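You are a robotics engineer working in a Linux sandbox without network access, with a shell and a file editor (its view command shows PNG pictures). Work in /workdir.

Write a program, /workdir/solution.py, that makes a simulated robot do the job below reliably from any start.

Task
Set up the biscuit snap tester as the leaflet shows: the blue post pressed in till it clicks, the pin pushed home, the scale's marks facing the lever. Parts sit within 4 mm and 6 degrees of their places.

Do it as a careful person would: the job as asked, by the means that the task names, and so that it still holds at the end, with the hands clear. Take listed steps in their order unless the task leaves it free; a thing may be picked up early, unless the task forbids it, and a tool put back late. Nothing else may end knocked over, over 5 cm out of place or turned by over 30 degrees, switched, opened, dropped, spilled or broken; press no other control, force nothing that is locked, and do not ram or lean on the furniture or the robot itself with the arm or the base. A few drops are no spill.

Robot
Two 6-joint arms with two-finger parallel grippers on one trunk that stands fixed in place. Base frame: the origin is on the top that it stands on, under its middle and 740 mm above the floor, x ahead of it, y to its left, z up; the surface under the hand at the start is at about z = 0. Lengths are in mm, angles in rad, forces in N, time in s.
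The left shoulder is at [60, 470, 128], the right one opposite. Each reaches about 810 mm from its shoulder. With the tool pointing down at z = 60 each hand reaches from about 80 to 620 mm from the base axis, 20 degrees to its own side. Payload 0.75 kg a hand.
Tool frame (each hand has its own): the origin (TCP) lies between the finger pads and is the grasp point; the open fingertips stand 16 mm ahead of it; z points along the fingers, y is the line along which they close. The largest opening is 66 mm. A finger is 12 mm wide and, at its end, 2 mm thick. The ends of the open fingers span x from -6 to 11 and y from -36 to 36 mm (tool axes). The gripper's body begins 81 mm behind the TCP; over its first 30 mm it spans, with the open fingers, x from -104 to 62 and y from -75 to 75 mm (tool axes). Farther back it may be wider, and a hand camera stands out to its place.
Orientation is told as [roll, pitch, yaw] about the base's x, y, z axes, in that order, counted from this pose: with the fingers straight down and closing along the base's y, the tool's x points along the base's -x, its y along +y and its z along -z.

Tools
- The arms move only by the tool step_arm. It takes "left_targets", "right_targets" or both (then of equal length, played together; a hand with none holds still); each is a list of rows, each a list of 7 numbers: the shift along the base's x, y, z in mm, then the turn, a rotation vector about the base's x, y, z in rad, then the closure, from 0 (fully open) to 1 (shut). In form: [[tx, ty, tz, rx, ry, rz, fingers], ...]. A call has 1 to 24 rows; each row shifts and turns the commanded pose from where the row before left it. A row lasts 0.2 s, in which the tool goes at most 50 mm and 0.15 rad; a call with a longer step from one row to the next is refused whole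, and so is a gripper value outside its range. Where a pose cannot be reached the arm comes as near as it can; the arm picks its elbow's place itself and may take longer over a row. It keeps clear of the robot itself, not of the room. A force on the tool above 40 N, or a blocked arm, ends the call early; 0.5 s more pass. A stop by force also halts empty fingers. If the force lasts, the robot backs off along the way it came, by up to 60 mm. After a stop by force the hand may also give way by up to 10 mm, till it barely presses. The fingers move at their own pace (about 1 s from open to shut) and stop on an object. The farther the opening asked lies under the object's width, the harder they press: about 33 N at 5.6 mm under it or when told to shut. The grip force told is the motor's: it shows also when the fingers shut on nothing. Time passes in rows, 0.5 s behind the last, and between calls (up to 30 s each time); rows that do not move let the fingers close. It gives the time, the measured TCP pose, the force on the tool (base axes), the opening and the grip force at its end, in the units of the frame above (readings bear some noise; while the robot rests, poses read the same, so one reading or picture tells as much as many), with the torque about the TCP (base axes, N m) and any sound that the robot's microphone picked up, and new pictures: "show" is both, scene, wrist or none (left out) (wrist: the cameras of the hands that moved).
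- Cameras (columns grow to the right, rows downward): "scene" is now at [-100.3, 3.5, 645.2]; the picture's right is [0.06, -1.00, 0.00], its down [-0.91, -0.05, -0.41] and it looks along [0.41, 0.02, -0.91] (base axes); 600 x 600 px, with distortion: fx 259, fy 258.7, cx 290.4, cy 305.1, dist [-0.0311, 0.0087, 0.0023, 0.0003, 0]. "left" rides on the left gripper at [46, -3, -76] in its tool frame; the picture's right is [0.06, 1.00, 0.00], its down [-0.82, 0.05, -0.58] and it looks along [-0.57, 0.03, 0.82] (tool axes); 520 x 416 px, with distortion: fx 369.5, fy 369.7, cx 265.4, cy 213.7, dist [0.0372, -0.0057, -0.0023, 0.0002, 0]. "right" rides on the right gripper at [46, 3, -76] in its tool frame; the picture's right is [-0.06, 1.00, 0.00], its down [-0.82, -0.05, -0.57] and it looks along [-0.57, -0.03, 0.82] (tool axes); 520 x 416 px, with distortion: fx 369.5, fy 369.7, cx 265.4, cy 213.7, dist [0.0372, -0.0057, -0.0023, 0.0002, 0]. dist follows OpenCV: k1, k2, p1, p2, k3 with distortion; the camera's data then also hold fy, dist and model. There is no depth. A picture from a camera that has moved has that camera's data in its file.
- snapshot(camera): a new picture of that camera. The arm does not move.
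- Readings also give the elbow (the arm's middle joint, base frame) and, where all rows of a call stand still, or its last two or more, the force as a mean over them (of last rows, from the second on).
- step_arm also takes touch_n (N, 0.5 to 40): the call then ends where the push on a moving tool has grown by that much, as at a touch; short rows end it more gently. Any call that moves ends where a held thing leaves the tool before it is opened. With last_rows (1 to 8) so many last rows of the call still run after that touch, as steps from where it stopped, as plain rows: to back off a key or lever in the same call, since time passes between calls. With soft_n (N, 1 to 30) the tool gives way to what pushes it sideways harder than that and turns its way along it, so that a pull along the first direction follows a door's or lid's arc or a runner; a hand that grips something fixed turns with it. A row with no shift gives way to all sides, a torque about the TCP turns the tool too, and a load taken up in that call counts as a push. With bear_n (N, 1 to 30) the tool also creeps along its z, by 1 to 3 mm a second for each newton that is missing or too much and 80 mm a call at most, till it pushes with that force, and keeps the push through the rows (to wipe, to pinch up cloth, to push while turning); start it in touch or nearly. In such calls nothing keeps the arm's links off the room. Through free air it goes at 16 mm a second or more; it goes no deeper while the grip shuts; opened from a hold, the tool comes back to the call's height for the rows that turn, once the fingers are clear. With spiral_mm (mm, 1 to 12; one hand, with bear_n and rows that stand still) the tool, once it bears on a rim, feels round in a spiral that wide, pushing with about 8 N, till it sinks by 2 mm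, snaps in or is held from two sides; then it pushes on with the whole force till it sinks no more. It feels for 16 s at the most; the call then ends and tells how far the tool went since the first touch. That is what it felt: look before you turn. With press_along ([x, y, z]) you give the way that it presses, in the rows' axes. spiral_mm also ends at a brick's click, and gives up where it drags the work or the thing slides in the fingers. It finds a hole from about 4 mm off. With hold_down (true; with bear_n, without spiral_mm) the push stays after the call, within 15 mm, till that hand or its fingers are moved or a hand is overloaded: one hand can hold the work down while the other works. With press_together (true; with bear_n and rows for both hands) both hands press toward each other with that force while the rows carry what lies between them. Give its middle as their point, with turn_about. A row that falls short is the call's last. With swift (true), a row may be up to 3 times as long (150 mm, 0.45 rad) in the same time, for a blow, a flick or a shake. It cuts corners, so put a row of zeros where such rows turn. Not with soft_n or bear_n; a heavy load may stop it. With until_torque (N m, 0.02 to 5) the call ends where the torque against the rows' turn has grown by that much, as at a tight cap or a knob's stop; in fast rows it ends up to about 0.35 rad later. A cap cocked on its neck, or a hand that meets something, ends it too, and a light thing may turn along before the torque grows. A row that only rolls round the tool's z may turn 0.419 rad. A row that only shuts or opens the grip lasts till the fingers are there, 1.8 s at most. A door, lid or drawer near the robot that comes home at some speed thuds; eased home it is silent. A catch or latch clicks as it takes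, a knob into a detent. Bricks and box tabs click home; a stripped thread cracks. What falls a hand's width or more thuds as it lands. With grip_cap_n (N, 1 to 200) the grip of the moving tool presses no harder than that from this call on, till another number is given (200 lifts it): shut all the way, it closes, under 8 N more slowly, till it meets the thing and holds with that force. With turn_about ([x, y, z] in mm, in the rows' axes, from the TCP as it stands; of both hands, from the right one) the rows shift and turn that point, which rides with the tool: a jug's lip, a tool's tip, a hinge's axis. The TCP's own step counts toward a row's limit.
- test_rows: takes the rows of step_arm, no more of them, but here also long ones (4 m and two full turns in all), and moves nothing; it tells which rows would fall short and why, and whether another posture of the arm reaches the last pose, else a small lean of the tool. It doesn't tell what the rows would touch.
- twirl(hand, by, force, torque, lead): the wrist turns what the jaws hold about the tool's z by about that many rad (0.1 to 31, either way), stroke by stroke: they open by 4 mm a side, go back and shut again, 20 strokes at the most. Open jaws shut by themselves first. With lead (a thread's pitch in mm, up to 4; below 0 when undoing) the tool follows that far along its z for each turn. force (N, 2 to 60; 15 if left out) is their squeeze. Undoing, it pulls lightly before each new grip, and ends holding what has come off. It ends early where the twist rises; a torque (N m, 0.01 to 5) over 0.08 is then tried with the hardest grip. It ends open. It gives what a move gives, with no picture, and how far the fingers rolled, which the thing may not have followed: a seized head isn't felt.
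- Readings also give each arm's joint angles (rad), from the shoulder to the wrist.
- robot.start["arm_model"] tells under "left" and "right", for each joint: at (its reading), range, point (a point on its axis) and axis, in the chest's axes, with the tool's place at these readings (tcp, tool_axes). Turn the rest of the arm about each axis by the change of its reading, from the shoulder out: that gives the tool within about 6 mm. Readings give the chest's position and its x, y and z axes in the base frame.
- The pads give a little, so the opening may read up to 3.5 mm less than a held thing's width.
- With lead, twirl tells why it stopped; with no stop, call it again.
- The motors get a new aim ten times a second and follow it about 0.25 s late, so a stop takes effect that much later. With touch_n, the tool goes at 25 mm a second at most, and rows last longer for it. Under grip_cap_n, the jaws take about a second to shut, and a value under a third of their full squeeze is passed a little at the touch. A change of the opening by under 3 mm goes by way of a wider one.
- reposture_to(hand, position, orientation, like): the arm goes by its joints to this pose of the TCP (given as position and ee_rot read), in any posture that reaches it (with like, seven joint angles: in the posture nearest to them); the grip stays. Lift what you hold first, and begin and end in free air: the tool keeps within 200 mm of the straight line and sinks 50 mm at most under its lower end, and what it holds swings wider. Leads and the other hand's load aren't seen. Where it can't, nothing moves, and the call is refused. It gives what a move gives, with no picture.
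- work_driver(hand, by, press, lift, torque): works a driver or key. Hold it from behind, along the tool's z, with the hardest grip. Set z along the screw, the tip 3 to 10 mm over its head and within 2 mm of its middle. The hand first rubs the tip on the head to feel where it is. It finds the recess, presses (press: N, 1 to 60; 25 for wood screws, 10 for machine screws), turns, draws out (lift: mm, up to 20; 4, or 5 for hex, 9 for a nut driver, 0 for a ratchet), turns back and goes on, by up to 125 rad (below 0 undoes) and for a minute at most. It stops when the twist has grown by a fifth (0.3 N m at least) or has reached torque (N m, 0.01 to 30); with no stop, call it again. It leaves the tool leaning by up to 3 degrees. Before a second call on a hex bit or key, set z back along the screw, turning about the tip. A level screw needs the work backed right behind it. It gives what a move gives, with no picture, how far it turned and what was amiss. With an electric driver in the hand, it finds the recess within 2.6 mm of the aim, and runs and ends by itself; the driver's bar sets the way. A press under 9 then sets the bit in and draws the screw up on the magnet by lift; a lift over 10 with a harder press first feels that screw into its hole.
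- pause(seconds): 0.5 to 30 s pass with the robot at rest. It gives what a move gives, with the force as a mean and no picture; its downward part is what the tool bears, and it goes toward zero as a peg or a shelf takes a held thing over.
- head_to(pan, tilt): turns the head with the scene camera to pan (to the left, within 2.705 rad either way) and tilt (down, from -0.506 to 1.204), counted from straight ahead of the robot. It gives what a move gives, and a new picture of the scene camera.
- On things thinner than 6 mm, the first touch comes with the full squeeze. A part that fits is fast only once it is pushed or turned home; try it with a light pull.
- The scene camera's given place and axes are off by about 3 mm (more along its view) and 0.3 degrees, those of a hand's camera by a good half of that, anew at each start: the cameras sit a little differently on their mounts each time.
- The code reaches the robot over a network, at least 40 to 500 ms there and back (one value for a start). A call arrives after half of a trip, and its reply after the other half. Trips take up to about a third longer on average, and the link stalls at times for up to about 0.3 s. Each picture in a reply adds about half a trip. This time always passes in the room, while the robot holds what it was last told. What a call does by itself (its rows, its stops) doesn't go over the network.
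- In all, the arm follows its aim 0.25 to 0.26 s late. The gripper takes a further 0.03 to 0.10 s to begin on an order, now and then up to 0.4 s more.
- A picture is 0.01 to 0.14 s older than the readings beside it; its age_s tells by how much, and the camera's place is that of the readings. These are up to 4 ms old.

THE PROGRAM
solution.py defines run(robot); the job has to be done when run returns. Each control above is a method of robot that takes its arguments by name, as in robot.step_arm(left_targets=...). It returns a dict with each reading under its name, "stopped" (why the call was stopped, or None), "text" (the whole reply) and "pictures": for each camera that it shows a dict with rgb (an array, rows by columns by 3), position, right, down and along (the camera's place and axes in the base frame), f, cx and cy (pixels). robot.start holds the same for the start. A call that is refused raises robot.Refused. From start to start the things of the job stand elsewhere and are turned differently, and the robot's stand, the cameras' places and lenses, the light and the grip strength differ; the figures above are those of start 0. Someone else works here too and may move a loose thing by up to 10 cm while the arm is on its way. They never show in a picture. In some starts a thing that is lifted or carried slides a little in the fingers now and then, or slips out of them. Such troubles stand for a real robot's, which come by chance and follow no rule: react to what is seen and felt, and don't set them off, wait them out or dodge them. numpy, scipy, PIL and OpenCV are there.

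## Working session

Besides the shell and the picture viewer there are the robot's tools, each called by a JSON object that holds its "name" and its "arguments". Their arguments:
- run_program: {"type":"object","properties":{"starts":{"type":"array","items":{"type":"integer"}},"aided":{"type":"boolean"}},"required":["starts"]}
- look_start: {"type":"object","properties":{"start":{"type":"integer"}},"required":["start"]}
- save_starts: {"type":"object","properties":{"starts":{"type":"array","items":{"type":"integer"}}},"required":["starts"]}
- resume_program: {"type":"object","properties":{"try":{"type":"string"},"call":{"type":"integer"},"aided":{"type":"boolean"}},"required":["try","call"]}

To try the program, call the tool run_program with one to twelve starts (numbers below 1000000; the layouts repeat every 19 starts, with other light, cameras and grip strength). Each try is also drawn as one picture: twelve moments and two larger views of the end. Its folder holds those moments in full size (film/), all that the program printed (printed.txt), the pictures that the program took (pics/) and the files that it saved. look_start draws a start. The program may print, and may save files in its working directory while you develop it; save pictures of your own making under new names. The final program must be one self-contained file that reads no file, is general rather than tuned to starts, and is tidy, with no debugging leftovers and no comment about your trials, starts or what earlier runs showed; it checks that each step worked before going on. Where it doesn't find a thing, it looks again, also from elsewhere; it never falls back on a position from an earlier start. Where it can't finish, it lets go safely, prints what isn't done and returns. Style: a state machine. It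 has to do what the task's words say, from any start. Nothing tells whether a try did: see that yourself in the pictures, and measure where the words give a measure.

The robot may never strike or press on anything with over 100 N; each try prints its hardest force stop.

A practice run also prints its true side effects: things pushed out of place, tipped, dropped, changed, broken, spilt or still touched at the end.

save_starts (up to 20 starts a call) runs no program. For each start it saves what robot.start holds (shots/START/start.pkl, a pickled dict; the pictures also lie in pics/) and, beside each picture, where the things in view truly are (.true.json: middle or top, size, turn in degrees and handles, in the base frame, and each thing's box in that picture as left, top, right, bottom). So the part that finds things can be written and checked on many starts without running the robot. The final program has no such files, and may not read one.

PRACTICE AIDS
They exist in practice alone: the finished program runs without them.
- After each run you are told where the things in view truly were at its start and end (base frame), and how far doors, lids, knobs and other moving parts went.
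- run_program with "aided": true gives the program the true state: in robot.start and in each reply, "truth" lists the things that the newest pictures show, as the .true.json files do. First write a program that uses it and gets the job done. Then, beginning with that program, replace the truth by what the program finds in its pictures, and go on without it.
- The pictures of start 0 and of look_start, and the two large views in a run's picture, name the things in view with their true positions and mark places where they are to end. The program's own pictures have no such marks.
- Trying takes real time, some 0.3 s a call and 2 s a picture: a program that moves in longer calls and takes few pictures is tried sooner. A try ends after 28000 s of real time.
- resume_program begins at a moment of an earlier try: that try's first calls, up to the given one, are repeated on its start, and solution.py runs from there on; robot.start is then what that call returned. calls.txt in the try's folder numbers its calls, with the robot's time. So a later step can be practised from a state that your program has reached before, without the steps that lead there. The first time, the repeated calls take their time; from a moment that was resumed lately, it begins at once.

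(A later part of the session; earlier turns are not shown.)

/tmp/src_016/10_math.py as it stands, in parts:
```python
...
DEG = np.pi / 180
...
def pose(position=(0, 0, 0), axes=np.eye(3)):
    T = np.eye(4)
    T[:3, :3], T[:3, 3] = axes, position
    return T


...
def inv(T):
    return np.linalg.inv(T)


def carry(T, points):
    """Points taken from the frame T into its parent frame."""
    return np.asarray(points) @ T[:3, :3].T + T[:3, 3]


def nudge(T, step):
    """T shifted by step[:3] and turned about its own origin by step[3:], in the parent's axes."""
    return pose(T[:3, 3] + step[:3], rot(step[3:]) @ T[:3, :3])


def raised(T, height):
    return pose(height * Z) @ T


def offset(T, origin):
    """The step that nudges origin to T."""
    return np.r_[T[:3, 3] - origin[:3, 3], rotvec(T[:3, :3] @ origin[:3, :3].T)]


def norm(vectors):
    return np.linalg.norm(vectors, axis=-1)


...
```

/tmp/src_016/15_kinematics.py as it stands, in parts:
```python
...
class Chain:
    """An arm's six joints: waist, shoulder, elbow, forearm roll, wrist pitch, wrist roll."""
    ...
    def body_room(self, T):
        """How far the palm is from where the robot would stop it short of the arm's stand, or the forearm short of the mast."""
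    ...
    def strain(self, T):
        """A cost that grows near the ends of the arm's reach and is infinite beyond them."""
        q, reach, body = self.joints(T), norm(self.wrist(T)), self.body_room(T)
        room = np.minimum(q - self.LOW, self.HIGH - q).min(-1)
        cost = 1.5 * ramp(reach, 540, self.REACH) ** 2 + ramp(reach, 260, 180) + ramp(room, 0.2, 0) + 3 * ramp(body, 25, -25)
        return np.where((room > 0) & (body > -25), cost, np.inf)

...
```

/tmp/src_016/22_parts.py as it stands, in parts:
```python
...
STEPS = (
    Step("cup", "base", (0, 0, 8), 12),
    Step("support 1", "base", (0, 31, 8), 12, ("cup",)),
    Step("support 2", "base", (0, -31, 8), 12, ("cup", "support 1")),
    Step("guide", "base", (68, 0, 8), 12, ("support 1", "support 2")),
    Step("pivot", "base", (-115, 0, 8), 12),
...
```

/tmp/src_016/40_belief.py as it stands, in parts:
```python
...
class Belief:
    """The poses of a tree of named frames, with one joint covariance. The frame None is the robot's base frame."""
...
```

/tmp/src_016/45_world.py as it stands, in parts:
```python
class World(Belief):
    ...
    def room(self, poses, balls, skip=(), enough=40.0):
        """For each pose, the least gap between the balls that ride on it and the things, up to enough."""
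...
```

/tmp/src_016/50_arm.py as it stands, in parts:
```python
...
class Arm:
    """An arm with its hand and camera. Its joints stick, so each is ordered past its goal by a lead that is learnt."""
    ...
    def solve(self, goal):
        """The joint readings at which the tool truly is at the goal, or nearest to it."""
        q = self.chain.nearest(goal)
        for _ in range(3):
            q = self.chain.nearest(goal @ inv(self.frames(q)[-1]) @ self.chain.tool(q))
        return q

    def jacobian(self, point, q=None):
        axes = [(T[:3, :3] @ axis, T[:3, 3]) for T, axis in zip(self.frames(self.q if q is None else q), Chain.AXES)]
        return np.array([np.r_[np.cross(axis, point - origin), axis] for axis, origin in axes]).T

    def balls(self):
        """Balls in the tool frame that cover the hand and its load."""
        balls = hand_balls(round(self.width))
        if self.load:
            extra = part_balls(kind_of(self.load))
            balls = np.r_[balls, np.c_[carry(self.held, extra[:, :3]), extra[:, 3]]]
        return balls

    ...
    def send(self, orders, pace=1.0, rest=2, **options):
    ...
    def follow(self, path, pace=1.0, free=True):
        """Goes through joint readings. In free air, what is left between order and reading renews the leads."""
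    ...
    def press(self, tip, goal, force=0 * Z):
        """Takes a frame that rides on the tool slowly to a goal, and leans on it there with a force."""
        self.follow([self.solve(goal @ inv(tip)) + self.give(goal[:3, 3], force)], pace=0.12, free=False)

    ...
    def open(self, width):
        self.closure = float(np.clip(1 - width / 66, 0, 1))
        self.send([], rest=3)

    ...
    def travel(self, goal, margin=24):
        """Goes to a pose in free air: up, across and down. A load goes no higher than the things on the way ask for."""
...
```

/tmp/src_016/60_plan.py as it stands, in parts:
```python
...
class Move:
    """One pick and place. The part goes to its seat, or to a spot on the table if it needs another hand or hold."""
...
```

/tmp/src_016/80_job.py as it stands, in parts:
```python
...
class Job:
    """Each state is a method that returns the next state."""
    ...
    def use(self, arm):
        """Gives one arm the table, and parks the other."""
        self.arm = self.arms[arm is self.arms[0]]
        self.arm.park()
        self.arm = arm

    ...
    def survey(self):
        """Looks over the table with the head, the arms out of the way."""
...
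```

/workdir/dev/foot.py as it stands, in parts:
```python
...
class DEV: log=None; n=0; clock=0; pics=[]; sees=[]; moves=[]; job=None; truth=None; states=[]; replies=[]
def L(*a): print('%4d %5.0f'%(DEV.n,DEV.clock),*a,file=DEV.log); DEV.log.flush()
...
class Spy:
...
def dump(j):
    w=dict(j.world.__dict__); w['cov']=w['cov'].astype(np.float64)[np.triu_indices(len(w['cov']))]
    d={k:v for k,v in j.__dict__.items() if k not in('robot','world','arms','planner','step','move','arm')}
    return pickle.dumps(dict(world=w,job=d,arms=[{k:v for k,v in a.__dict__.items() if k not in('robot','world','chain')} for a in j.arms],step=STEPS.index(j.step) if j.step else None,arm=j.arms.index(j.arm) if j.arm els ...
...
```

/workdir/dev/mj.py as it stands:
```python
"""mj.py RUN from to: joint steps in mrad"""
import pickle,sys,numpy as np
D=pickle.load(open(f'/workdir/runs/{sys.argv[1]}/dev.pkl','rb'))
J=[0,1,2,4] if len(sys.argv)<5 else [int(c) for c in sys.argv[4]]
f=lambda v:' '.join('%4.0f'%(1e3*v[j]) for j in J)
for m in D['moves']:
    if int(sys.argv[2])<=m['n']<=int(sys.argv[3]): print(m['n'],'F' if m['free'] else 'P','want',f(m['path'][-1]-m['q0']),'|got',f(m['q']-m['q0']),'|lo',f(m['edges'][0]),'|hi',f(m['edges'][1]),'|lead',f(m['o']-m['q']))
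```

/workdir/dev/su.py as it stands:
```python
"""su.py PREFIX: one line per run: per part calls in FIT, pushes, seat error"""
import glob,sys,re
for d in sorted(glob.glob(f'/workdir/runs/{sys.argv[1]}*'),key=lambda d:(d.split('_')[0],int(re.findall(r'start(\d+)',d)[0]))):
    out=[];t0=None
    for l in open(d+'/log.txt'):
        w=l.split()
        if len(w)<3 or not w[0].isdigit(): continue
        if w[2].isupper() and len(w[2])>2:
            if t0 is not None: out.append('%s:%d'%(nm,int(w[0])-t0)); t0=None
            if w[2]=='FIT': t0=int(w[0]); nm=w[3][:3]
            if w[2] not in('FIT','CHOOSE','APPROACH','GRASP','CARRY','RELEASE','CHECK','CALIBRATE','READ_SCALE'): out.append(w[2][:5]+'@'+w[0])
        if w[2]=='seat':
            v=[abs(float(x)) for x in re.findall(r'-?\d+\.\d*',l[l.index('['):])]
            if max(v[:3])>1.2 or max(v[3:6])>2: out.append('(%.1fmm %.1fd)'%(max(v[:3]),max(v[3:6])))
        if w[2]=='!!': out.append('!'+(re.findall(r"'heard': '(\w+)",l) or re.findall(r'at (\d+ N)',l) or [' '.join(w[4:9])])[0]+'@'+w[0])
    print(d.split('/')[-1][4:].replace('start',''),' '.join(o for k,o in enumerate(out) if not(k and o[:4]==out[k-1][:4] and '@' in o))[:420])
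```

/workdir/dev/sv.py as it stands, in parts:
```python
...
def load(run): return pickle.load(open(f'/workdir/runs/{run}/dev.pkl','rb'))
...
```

```bash
cd /workdir && python3 dev/su.py 015; python3 dev/su.py 016; grep -n "FIT" runs/016_start19/log.txt | tail -5
```

```text
0 SURVE@0 SEEK@7 cup:12 sup:10 !None {'every row is in@96 sup:10 gui:8 !snap@175 piv:9 bis:6 lev:13 SEEK@239 SURVE@241 SEEK@246 FINIS@278
1 SURVE@0 !None {'every row is in@6 cup:8 sup:9 !None {'every row is in@64 sup:10 gui:10 !snap@148 piv:12 bis:6 lev:17 (3.9mm 0.9d) lev:2 (5.3mm 1.0d) lev:2 (5.0mm 1.0d) lev:2 (4.9mm 1.0d) lev:2 (5.8mm 1.0d) SEEK@291 SURVE@293 SEEK@298 FINIS@330
4 SURVE@0 !None {'every row is in@6 SEEK@15 !None {'left hand would fall@18 cup:12 sup:9 sup:8 gui:13 !snap@155 piv:10 bis:4 lev:20 pin:22 sca:14 car:9 lar:12 (1.7mm 0.3d) med:8 sma:11 (3.2mm 3.5d) SEEK@416 SURVE@418 SEEK@423 FINIS@463
6 SURVE@0 !None {'every row is in@6 cup:10 sup:13 sup:9 gui:24 !snap@176 piv:10 bis:7 lev:14 (5.7mm 0.8d) lev:2 SET_D@279 pin:19 sca:11 car:11 SEEK@398 lar:16 med:11 !None {'right hand would fall@477 sma:14 SEEK@513 SURVE@515 SEEK@521 FINIS@561
7 SURVE@0 cup:10 sup:10 sup:12 !None {'right hand out of@109 RECOV@110 !None {'right hand out of@111 RECOV@111 !None {'right hand out of@115 RECOV@116 !None {'right hand out of@120 RECOV@120 !None {'right hand out of@124 RECOV@125 !None {'right hand out of@129 RECOV@129 !None {'right hand out of@133 RECOV@134 !None {'right hand out of@138 RECOV@139 !None {'right hand out of@143 RECOV@143 !None {'right hand out of@147 R
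9 SURVE@0 cup:16 sup:12 sup:11 gui:11 !snap@159 piv:11 !None {'every row is in@166 bis:6 !stopped in row 1 (right@214 RECOV@214 SEEK@217 SURVE@219 SEEK@222 SURVE@224 SEEK@227 SURVE@229 SEEK@232 SURVE@234 FINIS@237
10 SURVE@0 cup:10 sup:13 sup:10 gui:11 !snap@153 piv:11 bis:4 SET_D@208 lev:13 pin:20 sca:11 car:12 !None {'right hand out of@352 RECOV@353 car:14 lar:12 SET_D@433 med:13 SEEK@474 SURVE@476 SEEK@482 FINIS@523
13 SURVE@0 !None {'every row is in@6 SEEK@14 !None {'left hand would fall@17 SEEK@41 !None {'left hand would fall@44 SEEK@68 !None {'left hand would fall@71 SEEK@95 FINIS@97
14 SURVE@0 !None {'every row is in@6 cup:13 sup:9 sup:10 gui:10 !snap@162 piv:14 bis:6 lev:12 SET_D@243 pin:25 !None {'every row is in@306 sca:16 SEEK@347 !pop@367 RECOV@368 SEEK@371 SURVE@373 SEEK@378 FINIS@418
15 SURVE@0 cup:17 !None {'every row is in@51 sup:9 sup:14 gui:17 !None {'every row is in@147 !snap@171 piv:11 bis:8 lev:20 pin:26 SET_D@310 sca:9 !None {'right hand would fall@347 car:11 lar:16 med:13 sma:10 FINIS@477
17 SURVE@0 cup:31 !None {'every row is in@58 sup:12 sup:9 gui:7 !snap@163 piv:10 bis:5 lev:18 pin:27 !None {'every row is in@288 sca:10 !None {'every row is in@319 car:9 lar:15 !None {'every row is in@388 med:7 (1.3mm 1.9d) sma:9 FINIS@450
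18 SURVE@0 cup:9 sup:23 sup:8 gui:11 !snap@156 piv:12 bis:9 lev:16 (1.6mm 0.7d) lev:1 pin:37 sca:24 car:11 lar:18 med:14 sma:13 FINIS@477
19 SURVE@0 cup:9 sup:10 !None {'every row is in@72 DROP@83 RECOV@85 SEEK@88 sup:10 gui:8 DROP@159 RECOV@161 SEEK@164 SET_D@179 !snap@212 piv:10 bis:6 lev:18 (1.4mm 0.2d) SET_D@303 pin:19 sca:14 SEEK@390 SURVE@392 car:31 !thud@465 DROP@465 RECOV@467 SEEK@470 lar:17 !thud@521 DROP@521 RECOV@523 SEEK@526 med:10 !pop@581 sma:13 SEEK@590 SURVE@592 SEEK@597 PRESS@599 SEEK@603 SURVE@605 SEEK@610 FINIS@656
20 SURVE@0 !None {'every row is in@6 DROP@27 RECOV@29 SEEK@32 cup:12 sup:10 !None {'every row is in@95 sup:9 gui:10 !snap@178 piv:9 bis:4 DROP@226 RECOV@228 SEEK@231 SURVE@233 lev:16 SEEK@272 DROP@284 RECOV@286 SEEK@289 SET_D@307 pin:26 sca:11 car:11 DROP@433 RECOV@435 SEEK@438 lar:21 med:11 !None {'every row is in@513 sma:16 FINIS@552
21 SURVE@0 !None {'every row is in@6 !thud@22 DROP@22 RECOV@24 SEEK@27 FINIS@35
26 SURVE@0 cup:10 sup:9 sup:10 !None {'every row is in@93 SET_D@107 gui:10 SET_D@153 !snap@214 piv:11 bis:5 !thud@257 DROP@257 RECOV@259 SEEK@262 SURVE@268 SEEK@287 SURVE@289 SEEK@295 SURVE@297 SEEK@303 SURVE@305 SEEK@318 SURVE@320 FINIS@330
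28 SURVE@0 cup:10 sup:11 DROP@82 RECOV@84 SEEK@87 sup:12 gui:11 !snap@172 piv:11 !None {'every row is in@179 bis:8 !thud@223 DROP@223 RECOV@225 SEEK@228 lev:13 SET_D@274 pin:33 SET_D@338 pin:31 SET_D@407 sca:9 DROP@456 RECOV@458 SEEK@461 car:12 DROP@513 RECOV@515 SEEK@518 lar:13 med:15 sma:8 FINIS@613
29 SURVE@0 SEEK@7 cup:10 sup:11 !thud@98 DROP@98 RECOV@100 SEEK@103 SET_D@118 sup:9 gui:11 DROP@232 RECOV@234 SEEK@237 SURVE@239 SEEK@244 SURVE@251 SEEK@256 SURVE@263 SEEK@268 SURVE@275 SEEK@280 SURVE@287 SEEK@293 FINIS@295
32 SURVE@0 SEEK@7 !None {'every row is in@48 DROP@61 RECOV@63 SEEK@66 !None {'every row is in@69 cup:11 sup:28 sup:9 gui:15 !snap@228 piv:10 !thud@244 DROP@244 RECOV@246 SEEK@249 bis:4 lev:11 !None {'every row is in@305 pin:35 SET_D@356 pin:15 sca:13 !None {'every row is in@437 DROP@448 RECOV@450 SEEK@453 !None {'right hand would fall@458 SEEK@482 !None {'right hand would fall@485 SEEK@509 FINIS@511
33 SURVE@0 !None {'every row is in@6 cup:9 sup:13 DROP@85 RECOV@87 SEEK@90 SET_D@105 sup:8 gui:11 !snap@194 piv:12 bis:9 lev:19 DROP@284 RECOV@286 SEEK@289 SURVE@291 SEEK@296 SET_D@312 pin:30 !None {'every row is in@374 sca:15 SET_D@424 !None {'left hand would fall@434 car:9 lar:32 SET_D@512 lar:17 DROP@565 RECOV@567 SEEK@570 SET_D@588 med:12 DROP@643 RECOV@645 SEEK@648 sma:9 FINIS@679
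576: 366   919 FIT scale left
638: 410  1050 FIT carrier right
757: 484  1233 FIT large left
831: 540  1360 FIT medium right
884: 570  1438 FIT small right
```

```bash
cd /workdir && dev/lp 016_start19 570 590 | cut -c1-170; python3 dev/mj.py 016_start19 570 584 012345; grep -n "FIT pin" runs/016_start28/log.txt
```

```text
570 #460 p114 small .82 s0 l505 [.2 0 0 -.5 -.7 0]
570 #462 p114 base++++ .79 s9 l974 [.3 -.4 -1.6 -.5 .4 0]
570 #464 p114 guide .88 s1 l64 [-.6 .5 0 0 0 -.1]
570 #465 p114 scale .92 s0 l62 [0 .1 -.1 -.1 0 -.1]
570 #466 p114 large .94 s4 l290 [.6 .9 -.1 -.2 .3 -.1]
570 #467 p114 medium .73 s1 l286 [.5 -.2 -.1 -.2 -.2 0]
570 FIT small right
571 trim 1 c .8 [-.1 -2.4 15.3 -.4 -.5 -.2] -> [.8 -.1 -1.6 .2 -.6 .3]
572 #469 p115 small .75 s0 l505 [0 0 -.1 0 -.3 0]
572 #472 p115 base++++ .78 s0 l1249 [-.3 .2 .2 -.1 .1 -.2]
572 #474 p115 guide .87 s0 l154 [-.1 0 0 0 -.1 -.1]
572 #475 p115 scale .82 s1 l129 [.4 .1 -.2 0 -.2 -.1]
572 #476 p115 large .91 s1 l364 [0 .2 -.1 -.3 .1 -.2]
572 #477 p115 medium .72 s1 l305 [.1 -.3 -.2 -.4 0 -.1]
578 trim 6 c 2.0 [1.1 -.2 2.9 .3 -.9 .4] -> [-.3 1.2 .1 -.1 -.2 1.4]
579 push [-1.4 1.3 20.1 0 .3 -.2]
580 push [-1.6 1.6 20 .1 .5 -.3]
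581 !! step_arm None {'heard': 'pop'} []
581 push [.7 1.3 11.8 -.1 -.6 -.3]
582 push [0 1.7 5 .1 -.1 -.3]
583 push [1.4 1.6 .3 0 -.3 -.3]
583 RELEASE small right
585 open 36.9 37.5
587 CHECK small right
588 #479 p116 base++++ .57 s20 l1523 [.5 -.5 -.2 0 1.1 0]
588 #481 p116 guide .93 s10 l325 [1.2 -.2 .2 0 .7 0]
588 #482 p116 scale .86 s9 l251 [-1.7 -.1 -.7 -.1 0 -.2]
588 #483 p116 large .44 s18 l355 [1.9 3.4 0 -.4 .4 1.1]
588 #484 p116 large .44 s18 l355 [1.9 3.4 0 -.4 .4 1.1]
588 #486 p116 medium .56 s35 l216 [2.9 4.9 -.2 -.3 .5 1.5]
588 #488 p116 small .19 s2 l284 [.1 -.2 -2.3 .1 1.2 0]
590 #491 p117 base++++ .71 s1 l2089 [.1 -.5 -.2 0 .1 -.2]
590 #493 p117 guide .86 s3 l348 [.9 .3 -.7 .4 .2 .2]
590 #494 p117 scale .85 s4 l555 [-.7 -.9 0 -.4 .3 -.3]
590 #495 p117 large .13 s0 l210 [-.1 -.3 -.2 .1 0 -.1]
590 #496 p117 medium .14 s5 l152 [1.3 -2.1 -3.3 .2 1.5 -.7]
590 #497 p117 base .87 s3 l789 [-.5 .4 .8 -.2 0 -.1]
590 #498 p117 small .04 s1 l188 [-.2 1.2 -.3 -.2 .1 .3]
590 seat [0 0 0 0 0 0]
590 SEEK small right
571 F want    0    0   51  -11  -53  -13 |got    0    1   54  -11  -54   -9 |lo  -10  -34  -27   -2    7   -7 |hi   -5    1  -16    4   13   -3 |lead   -8  -18  -19   -1    8  -11
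573 F want    0    0    9    0  -15   -6 |got   -0   -2    4   -1  -11  -10 |lo  -10  -34  -29   -2    7  -10 |hi   -5    1  -18    4   14   -5 |lead   -7  -14  -12    2    3   -5
574 F want    0    0    9    0   -8  -33 |got    0    0   -0   -0   -3  -30 |lo  -10  -34  -27   -2    5   -7 |hi   -5    1  -15    4   12   -3 |lead   -7  -16   -6    1    0  -10
575 F want    0    0    9    0   -4  -17 |got   -1    0    0    0    0  -17 |lo  -10  -34  -25   -2    2   -9 |hi   -5    1   -8    4   11   -4 |lead   -6  -17    0    1   -2   -9
576 F want    0    0    8    3   -4   15 |got   -0   -0   10    0   -7   12 |lo  -10  -34  -21   -2   -3   -9 |hi   -5    1   -2    4    8   -4 |lead   -7  -16   -4    7    1   -1
577 F want    0    0    0    3    0   25 |got   -1    0   -0    7    3   19 |lo  -10  -34  -22    0   -1   -7 |hi   -5    1   -3    7    9   -2 |lead   -7  -17  -12    3    2    4
578 F want    0    0    0   -3   -1    5 |got   -4    0   -3    0   -0    2 |lo  -10  -34  -22   -1   -1   -4 |hi   -5    1   -3    5    9    1 |lead   -4  -16  -10   -4   -2    4
579 P want    3   -4   18    0  -18   27 |got    0   -2   13    0  -19   29 |lo  -10  -34  -22   -4   -2   -2 |hi   -5    1   -3    3    8    3 |lead   -3  -35    2    3   -1    1
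580 P want    2   -0   12   -0   -7   -2 |got   -0   -2    3   -1   -4   -0 |lo  -10  -34  -22   -4   -2   -2 |hi   -5    1   -3    3    8    3 |lead   -3  -33    6   -4   -5   -4
581 P want    3    3   11    0   -3   -2 |got   -0   10   12    0   -3   -0 |lo  -10  -34  -22   -4   -2   -2 |hi   -5    1   -3    3    8    3 |lead   -2   -5   -4    3   -2   -4
582 P want    3   -3   28   -0  -36   -3 |got    0   -1   24   -2  -32    0 |lo  -10  -34  -22   -4   -2   -2 |hi   -5    1   -3    3    8    3 |lead   -3  -36    1    1   -6   -5
583 P want    3   -1   13    2  -14   -3 |got   -0   -1   17    0  -13   -0 |lo  -10  -34  -22   -4   -2   -2 |hi   -5    1   -3    3    8    3 |lead   -2  -34   -7    4   -3   -5
501: 303   829 FIT pin left
593: 356   949 FIT pin left
```

```bash
cd /workdir && cat dev/build.py dev/lib.py dev/fake.py dev/jn.py; cat src/15_kinematics.py src/40_belief.py
```

```text
"""build.py [final] [truth] [resume=RUN:CALL] -> solution.py"""
import glob,sys,pickle,base64,zlib
s=''.join(open(f).read() for f in sorted(glob.glob('/workdir/src/*.py')))
if 'final' not in sys.argv:
    opt={a:True for a in sys.argv[1:] if '=' not in a}
    for a in sys.argv:
        if a.startswith('resume='):
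            run,call=a[7:].split(':'); n,name,b=[x for x in pickle.load(open(glob.glob(f'/workdir/runs/{run}/states.pkl')[0],'rb')) if x[0]==int(call)][0]
            opt.update(n=n,name=name,state=base64.b64encode(zlib.compress(b)).decode())
    s+='\nOPT=%r\n'%opt+open('/workdir/dev/foot.py').read()
    for a in sys.argv:
        if a.startswith('extra='): s+=open(a[6:]).read()
compile(s,'solution.py','exec'); open('/workdir/solution.py','w').write(s); print(len(s.split('\n')),'lines')
import glob,os,pickle,sys,time
import numpy as np
from PIL import Image, ImageDraw
for _f in sorted(glob.glob('/workdir/src/*.py')): exec(compile(open(_f).read(),_f,'exec'))
np.set_printoptions(precision=2,suppress=True,linewidth=200)
TN={'tester base':'base','guide post':'guide','biscuit support':'support','crumb cup':'cup','scale plate':'scale','finger biscuit':'biscuit','lever arm':'lever','pivot pin':'pin','weight carrier':'carrier','large weight':'large','medium weight':'medium','small weight':'small','pivot post':'pivot','leaflet':'leaflet','lever holder':'holder','biscuit rest':'rest'}
def tpose(t):
    n=TN[t['name']]; R=rot(Z*t['yaw']*DEG)
    off={'lever':[0,0,-6],'pin':[0,11,0]}.get(n,[0,0,t['size'][2]/2])
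    p=np.array(t['centre'])-R@off
    if n not in('lever','pin') and t['tilt']==0: p[2]=t['foot_top_z'][0]
    return n,pose(p,R)
def campose(p):
    R=np.array([p['right'],p['down'],p['along']]).T; u,_,v=np.linalg.svd(R)
    return pose(p['position'],u@v)
def draw(rgb,ms,sc=3,crop=None,rot180=True,gamma=.7):
    a=(255*(np.clip(rgb,0,255)/255.)**gamma).astype(np.uint8)
    im=Image.fromarray(a).resize((int(a.shape[1]*sc),int(a.shape[0]*sc)),Image.BICUBIC); d=ImageDraw.Draw(im); P=[]
    for m in ms:
        o=getattr(m,'outline',m)
        if not hasattr(o,'local'): continue
        px=o.picture.project(carry(m.T,o.local)); P.append(px)
        for k,(u,v) in enumerate((px+.5)*sc-.5):
            ok=m.hits[k]>.4 if hasattr(m,'hits') else True
            d.rectangle([u-.5,v-.5,u+.5,v+.5],fill=(0,255,255) if ok else (255,0,255))
    if crop and P:
        P=np.concatenate(P); c=(P.min(0)+P.max(0))/2*sc; im=im.crop((int(c[0]-crop[0]/2),int(c[1]-crop[1]/2),int(c[0]-crop[0]/2)+crop[0],int(c[1]-crop[1]/2)+crop[1]))
    return im.rotate(180) if rot180 else im
def sheet(ims,cols,out='/workdir/pics/m.png',labels=None):
    w=max(i.width for i in ims);h=max(i.height for i in ims)
    M=Image.new('RGB',(w*min(cols,len(ims)),h*((len(ims)+cols-1)//cols)))
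    for j,im in enumerate(ims):
        M.paste(im,((j%cols)*w,(j//cols)*h))
        if labels: ImageDraw.Draw(M).text(((j%cols)*w+2,(j//cols)*h+2),str(labels[j]),fill=(255,255,0))
    M.save(out)
"""smoke test with a kinematic fake robot (match returns its prior)"""
import json,os,sys,pickle
src=open('/workdir/solution.py').read(); os.makedirs('/tmp/fk',exist_ok=True); os.chdir('/tmp/fk'); exec(compile(src,'/workdir/solution.py','exec'))
S=int(sys.argv[1])
class Fake:
    class Refused(Exception): pass
    def __init__(s):
        s.start=pickle.load(open(f'/workdir/shots/{S}/start.pkl','rb')); s.r=dict(s.start); s.r['text']='clock: 0'; s.t=0
        s.truth=json.load(open(f'/workdir/shots/{S}/pics/000_scene.true.json'))['things']
        s.ch={h:Chain((60,y,128)) for h,y in(('left',470),('right',-470))}
        s.cmd={h:pose(s.start[h+'_position'],Rotation.from_euler('xyz',s.start[h+'_ee_rot']).as_matrix()@DOWN) for h in s.ch}; s.q={h:s.ch[h].joints(s.cmd[h]) for h in s.ch}
    def head_to(s,**k): return dict(s.r,pictures={'scene':dict(s.start['pictures']['scene'])},truth=s.truth)
    def reposture_to(s,hand,position,orientation,like):
        s.cmd[hand]=pose(position,DOWN); return s.step_arm(**{hand+'_targets':[[0.]*7]})
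    def test_rows(s,**k): assert len(list(k.values())[0])<=24; return dict(s.r,text='every row is in reach',pictures={})
    def step_arm(s,show=None,**k):
        s.r=dict(s.r,pictures={})
        for h in s.ch:
            for row in k.get(h+'_targets',[]):
                assert norm(row[:3])<=50 and norm(row[3:6])<=.15 and 0<=row[6]<=1,row
                json.dumps(row); s.cmd[h]=nudge(s.cmd[h],np.array(row[:6])); q=s.ch[h].joints(s.cmd[h]); s.q[h]=np.clip(s.q[h],q-Arm.PLAY,q+Arm.PLAY); s.r['clock']+=.2
                T=s.ch[h].tool(s.q[h]); s.r[h+'_position']=T[:3,3].round(1).tolist(); s.r[h+'_ee_rot']=Rotation.from_matrix(T[:3,:3]@DOWN).as_euler('xyz').round(3).tolist()
                s.r[h+'_joint angles']=np.insert(s.q[h]*np.where([1,0,0,1,0,1],-1 if h=='left' else 1,1),2,0).round(3).tolist(); s.r[h+'_width']=66*(1-row[6]) if row[6]<1 else DEV.job.move.hold.width-1
                if show: s.r['pictures']={h:dict(s.start['pictures'][h])}
        s.r['clock']+=.7; return dict(s.r,heard='snap') if DEV.job.arm.load=='pivot' or DEV.job.arm.closure==.97 else dict(s.r,heard='pop') if DEV.job.arm.load=='scale' else s.r
class M:
    def __init__(s,picture,shape,prior,cov,screens=(),**k):
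        s.T=prior; s.outline=Outline(picture,shape,prior,screens); s.length=s.outline.length; s.share=s.outline.share; s.score=s.merit=.95; s.surprise=0; s.information=np.linalg.inv(spread(.2,.2)); s.pull=np.zeros(6)
match=M
_pp=Fitting.push_pin
def pp(s,a): _pp(s,a); s.line_up(0,(.5,.5,.5,1,10,1)); return True
Fitting.push_pin=pp
run(Fake())
from lib import *
R=pickle.load(open('/tmp/moves.pkl','rb'))
MASS=dict(large=.2,medium=.1,small=.05,lever=.2)
for j in range(6):
    rows=[]
    for r,M in R.items():
        for m in M:
            last=m['path'][-1]-(m['path'][-2] if len(m['path'])>1 else m['q0']); got=m['q']-m['q0']; q=m['q']
            if not m['free'] or abs(last[j])<.002 or (len(m['path'])==1 and got[j]*np.sign(last[j])<.002): continue
            big=np.abs(m['path'][-1]-m['q0']).max()>.12
            ch=Chain((0,0,0)); F=ch.frames(q,ch.links); ax=F[j][:3,:3]@Chain.AXES[j]; o=F[j][:3,3]
            tq=[np.cross(F[k][:3,3]-o,-Z)@ax/1000 for k in(2,3,6)]
            s=np.sign(last[j])
            rows.append((r+m['side'],big,s,*tq,MASS.get(m['load'],0.03*bool(m['load']))*tq[2],1e3*(m['o']-q)[j],1e3*m['edges'][int(s>0),j],abs(last[j])))
    g=np.array([r[0] for r in rows]); A=np.array([r[1:] for r in rows],float); big=A[:,0]>0; s=A[:,1]; y=A[:,6]
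    Xm=np.c_[np.ones(len(A)),s,A[:,2:6],s[:,None]*np.abs(A[:,4:5])]
    for sel,nm in((~big,'small'),(big,'big')):
        c=np.linalg.lstsq(Xm[sel],y[sel],rcond=None)[0]; e=y-Xm@c; e2=e.copy(); par=[]
        for u in set(g):
            k=(g==u)&sel
            if k.sum()>8: B=np.c_[np.ones(k.sum()),s[k]]; p=np.linalg.lstsq(B,e[k],rcond=None)[0]; e2[k]-=B@p; par.append(p)
        rs=lambda v:'%.1f/%.1f'%(1.48*np.median(np.abs(v)),np.percentile(np.abs(v),95))
        print(j,nm,sel.sum(),c.round(1),'model',rs(e[sel]),'per-run',rs(e2[sel]),np.std(par,0),'now',rs((y-A[:,7])[sel]),'bias %.1f'%np.mean(((y-A[:,7])*s)[sel]))
# ---------------------------------------------------------------- arm geometry

class Chain:
    """An arm's six joints: waist, shoulder, elbow, forearm roll, wrist pitch, wrist roll."""

    CRANK, UPPER, FORE, HAND, REACH = 59.5, 300.0, 300.0, 200.0, 595.0
    AXES = (Z, Y, Y, Z, Y, Z)
    LOW = np.array([-2.7, -1.6, 0.57, -2.2, 0.25, -2.9])
    HIGH = np.array([2.7, 1.17, 2.9, 2.2, 2.12, 2.9])
    SPARE = np.array([0.1, 0.03, 0.1, 0.1, 0.06, 0.13])

    def __init__(self, shoulder):
        self.shoulder = np.array(shoulder, float)
        self.links = [pose(shift) for shift in
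                      (self.shoulder, 0 * Z, (self.CRANK, 0, self.UPPER), self.FORE * Z, 0 * Z, 0 * Z, self.HAND * Z)]

    def frames(self, q, links):
        """The frame behind each joint, then the tool's."""
        frames = [np.eye(4)]
        for link, axis, angle in zip(links, self.AXES, q):
            frames.append(frames[-1] @ link @ turn(axis * angle))
        return frames[1:] + [frames[-1] @ links[-1]]

    def tool(self, q):
        return self.frames(q, self.links)[-1]

    def wrist(self, T):
        return T[..., :3, 3] - self.HAND * T[..., :3, 2] - self.shoulder

    def joints(self, T):
        """Joint angles for one tool pose or an array of them."""
        x, y, z = np.moveaxis(self.wrist(T), -1, 0)
        upper, crank = np.hypot(self.CRANK, self.UPPER), np.arctan2(self.CRANK, self.UPPER)
        bend = np.arccos(np.clip((x * x + y * y + z * z - upper ** 2 - self.FORE ** 2) / (2 * upper * self.FORE), -1, 1))
        rise = np.arctan2(np.hypot(x, y), z) - np.arctan2(self.FORE * np.sin(bend), upper + self.FORE * np.cos(bend))
        waist, slope = np.arctan2(y, x), rise + bend
        across = np.stack([-np.sin(waist), np.cos(waist), 0 * waist], -1)
        along = np.stack([np.cos(waist) * np.sin(slope), np.sin(waist) * np.sin(slope), np.cos(slope)], -1)
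        M = np.stack([np.cross(across, along), across, along], -2) @ T[..., :3, :3]
        return np.stack([waist, rise - crank, bend + crank, np.arctan2(M[..., 1, 2], M[..., 0, 2]),
                         np.arccos(np.clip(M[..., 2, 2], -1, 1)), np.arctan2(M[..., 2, 1], -M[..., 2, 0])], -1)

    def body_room(self, T):
        """How far the palm is from where the robot would stop it short of the arm's stand, or the forearm short of the mast."""
        q = self.joints(T)
        waist, rise = q[..., 0], q[..., 1] + np.arctan2(self.CRANK, self.UPPER)
        elbow = self.UPPER * np.stack([np.cos(waist) * np.sin(rise), np.sin(waist) * np.sin(rise), np.cos(rise)], -1)
        forearm = self.shoulder + np.linspace(elbow, self.wrist(T), 5)
        mast = norm(np.cross(forearm - 27 * X, rot(-15 * DEG * Y) @ Z)).min(0) - 95
        return np.minimum(norm(T[..., :3, 3] - 80 * T[..., :3, 2] - self.shoulder + 58 * Z) - 180, mast)

    def strain(self, T):
        """A cost that grows near the ends of the arm's reach and is infinite beyond them."""
        q, reach, body = self.joints(T), norm(self.wrist(T)), self.body_room(T)
        room = np.minimum(q - self.LOW, self.HIGH - q).min(-1)
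        cost = 1.5 * ramp(reach, 540, self.REACH) ** 2 + ramp(reach, 260, 180) + ramp(room, 0.2, 0) + 3 * ramp(body, 25, -25)
        return np.where((room > 0) & (body > -25), cost, np.inf)

    def nearest(self, T):
        """Joint angles that come as near to a tool pose as the arm can."""
        wrist = self.wrist(T)
        beyond = unit(wrist) * max(norm(wrist) - self.REACH - 4, 0)
        return np.clip(self.joints(pose(-beyond) @ T), self.LOW - self.SPARE, self.HIGH + self.SPARE)


# ---------------------------------------------------------------- what is known

class Belief:
    """The poses of a tree of named frames, with one joint covariance. The frame None is the robot's base frame."""

    def __init__(self):
        self.parent, self.local, self.drive, self.rows = {}, {}, {}, {}
        self.cov = np.zeros((0, 0))

    def put(self, name, parent, T, cov):
        """Sets a frame anew, forgetting what was known of it."""
        if name not in self.rows:
            self.rows[name] = slice(len(self.cov), len(self.cov) + 6)
            self.cov = np.pad(self.cov, (0, 6))
        rows = self.rows[name]
        self.cov[rows], self.cov[:, rows] = 0, 0
        self.cov[rows, rows] = cov
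        self.parent[name], self.local[name], self.drive[name] = parent, T, np.eye(4)

    def pose(self, name, frame=None):
        if frame is not None:
            return inv(self.pose(frame)) @ self.pose(name)
        return np.eye(4) if name is None else self.pose(self.parent[name]) @ self.local[name] @ self.drive[name]

    def slopes(self, name, frame):
        """How the pose of one frame in another changes with the errors of all frames."""
        H = np.zeros((6, len(self.cov)))
        point, back = self.pose(name)[:3, 3], self.pose(frame)[:3, :3].T
        for node, sign in ((name, 1), (frame, -1)):
            while node is not None:
                above = self.pose(self.parent[node])
                R, arm = back @ above[:3, :3], back @ ((above @ self.local[node])[:3, 3] - point)
                H[:, self.rows[node]] += sign * np.block([[R, skew(arm) @ R], [0 * R, R]])
                node = self.parent[node]
        return H

    def doubt(self, name, frame):
        H = self.slopes(name, frame)
        return H @ self.cov @ H.T

    def loosen(self, name, cov):
        self.cov[self.rows[name], self.rows[name]] += cov

    def fade(self, name, keep, cov):
        """Lets a passing error die away toward zero, with cov as its usual size."""
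        rows = self.rows[name]
        self.local[name] = nudge(np.eye(4), keep * offset(self.local[name], np.eye(4)))
        self.cov[rows] *= keep
        self.cov[:, rows] *= keep
        self.loosen(name, (1 - keep ** 2) * cov)

    def attach(self, name, parent):
        """Lets a frame ride on another from now on."""
        change = np.eye(len(self.cov))
        change[self.rows[name]] = self.slopes(name, parent)
        self.cov = change @ self.cov @ change.T
        self.local[name], self.parent[name] = self.pose(name, parent), parent

    def fuse(self, name, frame, seen, information, pull=0):
        """Takes in a measurement of one frame's pose in another."""
        start, step = dict(self.local), np.zeros(len(self.cov))
        for _ in range(3):
            H = self.slopes(name, frame)
            gain = self.cov @ H.T @ np.linalg.inv(np.eye(6) + information @ H @ self.cov @ H.T)
            step = gain @ (pull + information @ (offset(seen, self.pose(name, frame)) + H @ step))
            self.local = {node: nudge(start[node], step[rows]) for node, rows in self.rows.items()}
        self.cov = self.cov - gain @ information @ H @ self.cov
        self.cov = (self.cov + self.cov.T) / 2
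```

```bash
cd /workdir/dev && cat > tr.py <<'E'
from lib import *
D=pickle.load(open('/workdir/data/tri17.pkl','rb')); print(len(D))
o=np.array([d[0] for d in D]); q=np.array([d[1]['left_joint angles'] for d in D]); print(o.shape,q.shape)
q=np.delete(q,2,1)*np.where([1,0,0,1,0,1],-1,1)
if o.shape[1]==7: o=np.delete(o,2,1)*np.where([1,0,0,1,0,1],-1,1)
for k in range(min(len(D),70)): print(k,np.round(1e3*(q[k]-q[0])).astype(int),np.round(1e3*(o[k]-q[k])).astype(int))
E
python3 tr.py
```

```text
42
(42, 6) (42, 7)
0 [0 0 0 0 0 0] [ 2179    10    16    16   -27 -1248]
1 [0 0 2 0 0 0] [ 2179    10    14    16   -27 -1248]
2 [ -1   0   2 -10   0  -3] [ 2185     5    10    34   -20 -1237]
3 [-10   2   2 -10   5 -12] [ 2199    -2     7    41   -17 -1221]
4 [-10   0   2 -26  12 -14] [ 2204    -5     3    64   -17 -1211]
5 [-15   0   2 -35  17 -21] [ 2214   -10     0    81   -14 -1197]
6 [-22   0   2 -36  24 -35] [ 2226   -15    -4    90   -14 -1175]
7 [-29   0   0 -42  30 -40] [ 2238   -20    -5   103   -12 -1163]
8 [-33  -7   0 -50  35 -49] [ 2247   -18    -9   118   -10 -1146]
9 [-36 -12  -5 -59  42 -56] [ 2255   -18    -7   135    -9 -1132]
10 [-43 -17 -10 -66  54 -65] [ 2267   -18    -6   150   -14 -1115]
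11 [-48 -19 -14 -75  59 -73] [ 2277   -21    -5   166   -11 -1100]
12 [-48 -23 -14 -73  59 -66] [ 2272   -12    -2   156   -19 -1114]
13 [-40 -23 -14 -68  58 -61] [ 2259    -7     2   144   -25 -1127]
14 [-33 -23 -14 -61  47 -47] [ 2247    -2     5   130   -22 -1148]
15 [-29 -23 -14 -50  40 -45] [ 2238     3     9   111   -22 -1158]
16 [-24 -23 -12 -45  37 -33] [ 2228     8    10    98   -27 -1177]
17 [-21 -21  -7 -36  30 -33] [ 2220    11     9    82   -27 -1185]
18 [-15 -17  -3 -29  21 -21] [ 2209    12     8    68   -26 -1204]
19 [ -8 -12  -1 -22  16 -10] [ 2197    12    10    53   -28 -1223]
20 [ -5  -7   4 -14   7  -2] [ 2189    12     8    38   -27 -1238]
21 [ 0 -2  7 -8 -2  0] [ 2179    12     9    24   -25 -1248]
22 [ 6  4 11 -1 -7 11] [ 2168    11     8    10   -28 -1266]
23 [  9   7  14   7 -14  18] [ 2160    13     9    -6   -28 -1281]
24 [ 14  12  16  14 -23  28] [ 2150    13    10   -20   -27 -1298]
25 [ 18  16  23  21 -33  37] [ 2141    14     7   -35   -24 -1315]
26 [ 25  19  28  28 -40  38] [ 2129    16     5   -50   -25 -1323]
27 [ 30  24  30  40 -45  49] [ 2119    16     7   -69   -27 -1342]
28 [ 34  30  30  47 -52  56] [ 2110    15    10   -83   -28 -1356]
29 [ 37  33  39  54 -63  63] [ 2102    17     5   -98   -24 -1371]
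30 [ 37  33  40  53 -65  58] [ 2107    12     0   -90   -15 -1358]
31 [ 34  35  40  42 -54  54] [ 2115     5    -3   -71   -18 -1347]
32 [ 32  35  37  33 -42  49] [ 2122     0    -4   -54   -23 -1334]
33 [ 23  33  35  30 -40  35] [ 2136    -3    -5   -44   -17 -1313]
34 [ 16  33  33  25 -35  28] [ 2148    -8    -7   -32   -15 -1298]
35 [ 14  33  30  14 -30  21] [ 2155   -13    -7   -13   -12 -1284]
36 [  7  33  28   9 -21  11] [ 2167   -18    -9     0   -14 -1266]
37 [  6  28  25  -1 -10   7] [ 2173   -18    -9    17   -17 -1255]
38 [ -1  23  19 -10  -3   0] [ 2185   -18    -7    34   -17 -1240]
39 [ -7  14  19 -14  -2 -10] [ 2196   -14   -10    45   -10 -1223]
40 [ -8  12  18 -14  -2 -10] [ 2197   -12    -9    45   -10 -1223]
41 [ -8  12  16 -14   0 -10] [ 2197   -12    -7    45   -12 -1223]
```

```bash
cd /workdir && cat > dev/mkexp.py <<'E'
"""collects typical entry poses (side, tool pose at seat, held, kind) from logged runs"""
from lib import *
out={}
for d in sorted(glob.glob('/workdir/runs/01[356]_*')):
    S=int(d.split('start')[1])
    for n,name,b in pickle.load(open(d+'/states.pkl','rb')):
        if name!='FIT': continue
        s=pickle.loads(b); st=STEPS[s['step']]
        if st.part not in('pin','large','small'): continue
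        w=Belief(); w.__dict__.update(s['world']); side=s['arms'][s['arm']]['side']
        out.setdefault(S,{})[st.part]=(side,(w.pose(st.host)@pose(st.seat)).round(6).tolist(),w.pose(st.part,side).round(6).tolist())
print({k:list(v) for k,v in out.items()})
open('/workdir/dev/entries.txt','w').write('ENTRIES=%r\n'%out)
E
cd dev && python3 mkexp.py
```

```text
{11: ['pin', 'large', 'small'], 12: ['pin', 'large', 'small'], 16: ['pin', 'large', 'small'], 2: ['pin', 'large', 'small'], 3: ['pin', 'large', 'small'], 4: ['pin', 'large', 'small'], 5: ['pin', 'large'], 8: ['pin', 'large', 'small'], 10: ['pin', 'large'], 14: ['pin'], 15: ['pin', 'large', 'small'], 17: ['pin', 'large', 'small'], 18: ['pin', 'large', 'small'], 6: ['pin', 'large', 'small'], 19: ['pin', 'large', 'small'], 20: ['pin', 'large', 'small'], 28: ['pin', 'large', 'small'], 32: ['pin'], 33: ['pin', 'large', 'small']}
```

```bash
cd /workdir && cat dev/entries.txt > dev/x_exp.py && cat >> dev/x_exp.py <<'E'
def stride(self,tip,goal,tolerance,jolts,care,pace,free=True):
    weights = np.kron(np.eye(2), goal[:3, :3].T) / (np.array(tolerance) * (1, 1, 1, DEG, DEG, DEG))[:, None]
    T = self.pose @ tip; error = weights @ offset(goal, T)
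    J, lead, options = weights @ self.jacobian(T[:3, 3]), self.order - self.q, []
    for used in self.SUBSETS:
        step = np.zeros(6)
        step[used] = np.linalg.solve(J[:, used].T @ J[:, used] + 30 * np.eye(used.sum()), J[:, used].T @ error)
        step = np.clip(self.q + step, Chain.LOW - Chain.SPARE, Chain.HIGH + Chain.SPARE) - self.q
        jolt = used * np.hypot(jolts, 0.12 * (self.lead(step) - lead))
        options.append((norm(error - J @ step) ** 2 + care * ((J * jolt) ** 2).sum(), step * used))
    self.follow([self.q + min(options, key=lambda option: option[0])[1]],pace,free)
TRUE_JOLT=np.array([1.8,2.5,2.5,2.5,3,3])/1000
def trial(arm,part,seat,held,V,rng):
    pin=part=='pin'; way=Y if pin else -Z; depth={'pin':38,'large':44,'small':20.2}[part]
    tip=pose(38*Y) if pin else np.eye(4); held=held@tip; face=seat@tip@pose(-depth*way); rec=[]
    at=lambda s: face@pose(-s*way)
    def err(): return offset(inv(face)@arm.pose@held,np.eye(4))
    def note(tag): rec.append((tag,err(),arm.q.copy(),arm.order.copy()))
    def within(s,tol): return np.abs((err()+np.r_[s*way,0,0,0])/(np.array(tol)*(1,1,1,DEG,DEG,DEG))).max()<1
    def trim(s,tol,n,pace):
        for _ in range(n):
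            if within(s,tol): break
            stride(arm,held,at(s),tol,Arm.JOLT,.5,pace); note('t')
    short=lambda: -err()[:3]@way
    for _ in range(30):
        a=rng.uniform(0,6.3); away=nudge(at(22)@inv(held),np.r_[130*np.cos(a),130*np.sin(a),20,0,0,rng.uniform(-.5,.5)])
        if arm.chain.strain(away)<1.3 and arm.chain.body_room(away)>20 and arm.world.room(away,arm.balls())>30: break
    else: return None
    arm.travel(away); goal=at(22)@inv(held)
    arm.follow([arm.solve(raised(goal,25)),arm.solve(goal)]); note('a')
    pace=1 if V==0 else .12
    coarse,fine=((1,2,1,1,10,1),(.5,1.5,.5,.8,10,.8)) if pin else ((1.2,1.2,2,1.5,1.5,15),(.6,.6,1.5,1.5,1.5,15))
    if V<3:
        trim(8,coarse,3,pace); arm.send([],rest=1); arm.robot.pause(seconds=2); face=face@pose(rng.standard_normal(3)*.3)
        trim(2.7,fine,7,pace)
    else:
        fine=(.6,1.5,.6,1.3,10,1.3) if pin else (.6,.6,1.5,1.8,1.8,25)
        trim(13,np.array(coarse)*1.5,2,pace); arm.send([],rest=1); arm.robot.pause(seconds=2); face=face@pose(rng.standard_normal(3)*.3)
        for _ in range(10):
            if short()<3.5 and norm(np.cross(err()[:3],way))<.8: break
            stride(arm,held,at(max(short()-3.5,1.5)),fine,Arm.JOLT if V==3 else TRUE_JOLT,.5,pace); note('t')
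    for _ in range(5):
        if short()<-6: break
        if V<2: arm.press(held,at(short()-(6 if pin else 3.5)))
        else: stride(arm,held,at(short()-3.5),(.6,1.2,.6,1.3,10,1.3) if pin else (.6,.6,1.2,1.8,1.8,25),TRUE_JOLT,1,.12,False)
        note('p')
    return rec
def run(robot):
    DEV.log=open('log.txt','w'); j=DEV.job=Job(Spy(robot)); j.move=Move(None,None,np.eye(4),0); j.survey(); out=[]; rng=np.random.default_rng(0)
    S=min(ENTRIES,key=lambda S:norm(np.array(ENTRIES[S]['pin'][1])[:3,3]-carry(j.world.pose('base'),(-115,-16,80)))+100*(len(ENTRIES[S])<3))
    try:
        for part,(side,seat,held) in ENTRIES[S].items():
            arm=j.arms[side=='right']; j.use(arm)
            for rep in range(3 if part=='pin' else 2):
                for V in rng.permutation(5):
                    try: out.append((part,V,trial(arm,part,raised(np.array(seat),45),np.array(held),V,np.random.default_rng(rep))))
                    except Stopped: L('stopped')
    except Exception: traceback.print_exc(file=sys.stdout)
    pickle.dump((out,DEV.moves),open('exp.pkl','wb')); print(S,len(out),DEV.n)
E
python3 dev/build.py truth extra=dev/x_exp.py && export OMP_NUM_THREADS=1 OPENBLAS_NUM_THREADS=1 && time python3 dev/fake.py 11
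```

```text
2269 lines
Traceback (most recent call last):
  File "/workdir/solution.py", line 2265, in run
    try: out.append((part,V,trial(arm,part,raised(np.array(seat),45),np.array(held),V,np.random.default_rng(rep))))
                            ~~~~~^^^^^^^^^^^^^^^^^^^^^^^^^^^^^^^^^^^^^^^^^^^^^^^^^^^^^^^^^^^^^^^^^^^^^^^^^^^^^^^^
  File "/workdir/solution.py", line 2243, in trial
    trim(8,coarse,3,pace); arm.send([],rest=1); arm.robot.pause(seconds=2); face=face@pose(rng.standard_normal(3)*.3)
                                                ~~~~~~~~~~~~~~~^^^^^^^^^^^
  File "/workdir/solution.py", line 2114, in f
    r=getattr(s.r,k)(**kw); DEV.n+=1; DEV.clock=r.get('clock',DEV.clock); s.keep(r)
      ~~~~~~~^^^^^^^
AttributeError: 'Fake' object has no attribute 'pause'
11 0 10
real	0m1.305s
user	0m1.072s
sys	0m0.082s
```

```bash
cd /workdir && sed -i 's/arm.robot.pause(seconds=2)/arm.send([],rest=6)/' dev/x_exp.py && python3 dev/build.py truth extra=dev/x_exp.py && export OMP_NUM_THREADS=1 OPENBLAS_NUM_THREADS=1 && time python3 dev/fake.py 11
```

```text
2269 lines
11 35 365
real	0m6.195s
user	0m5.859s
sys	0m0.087s
```

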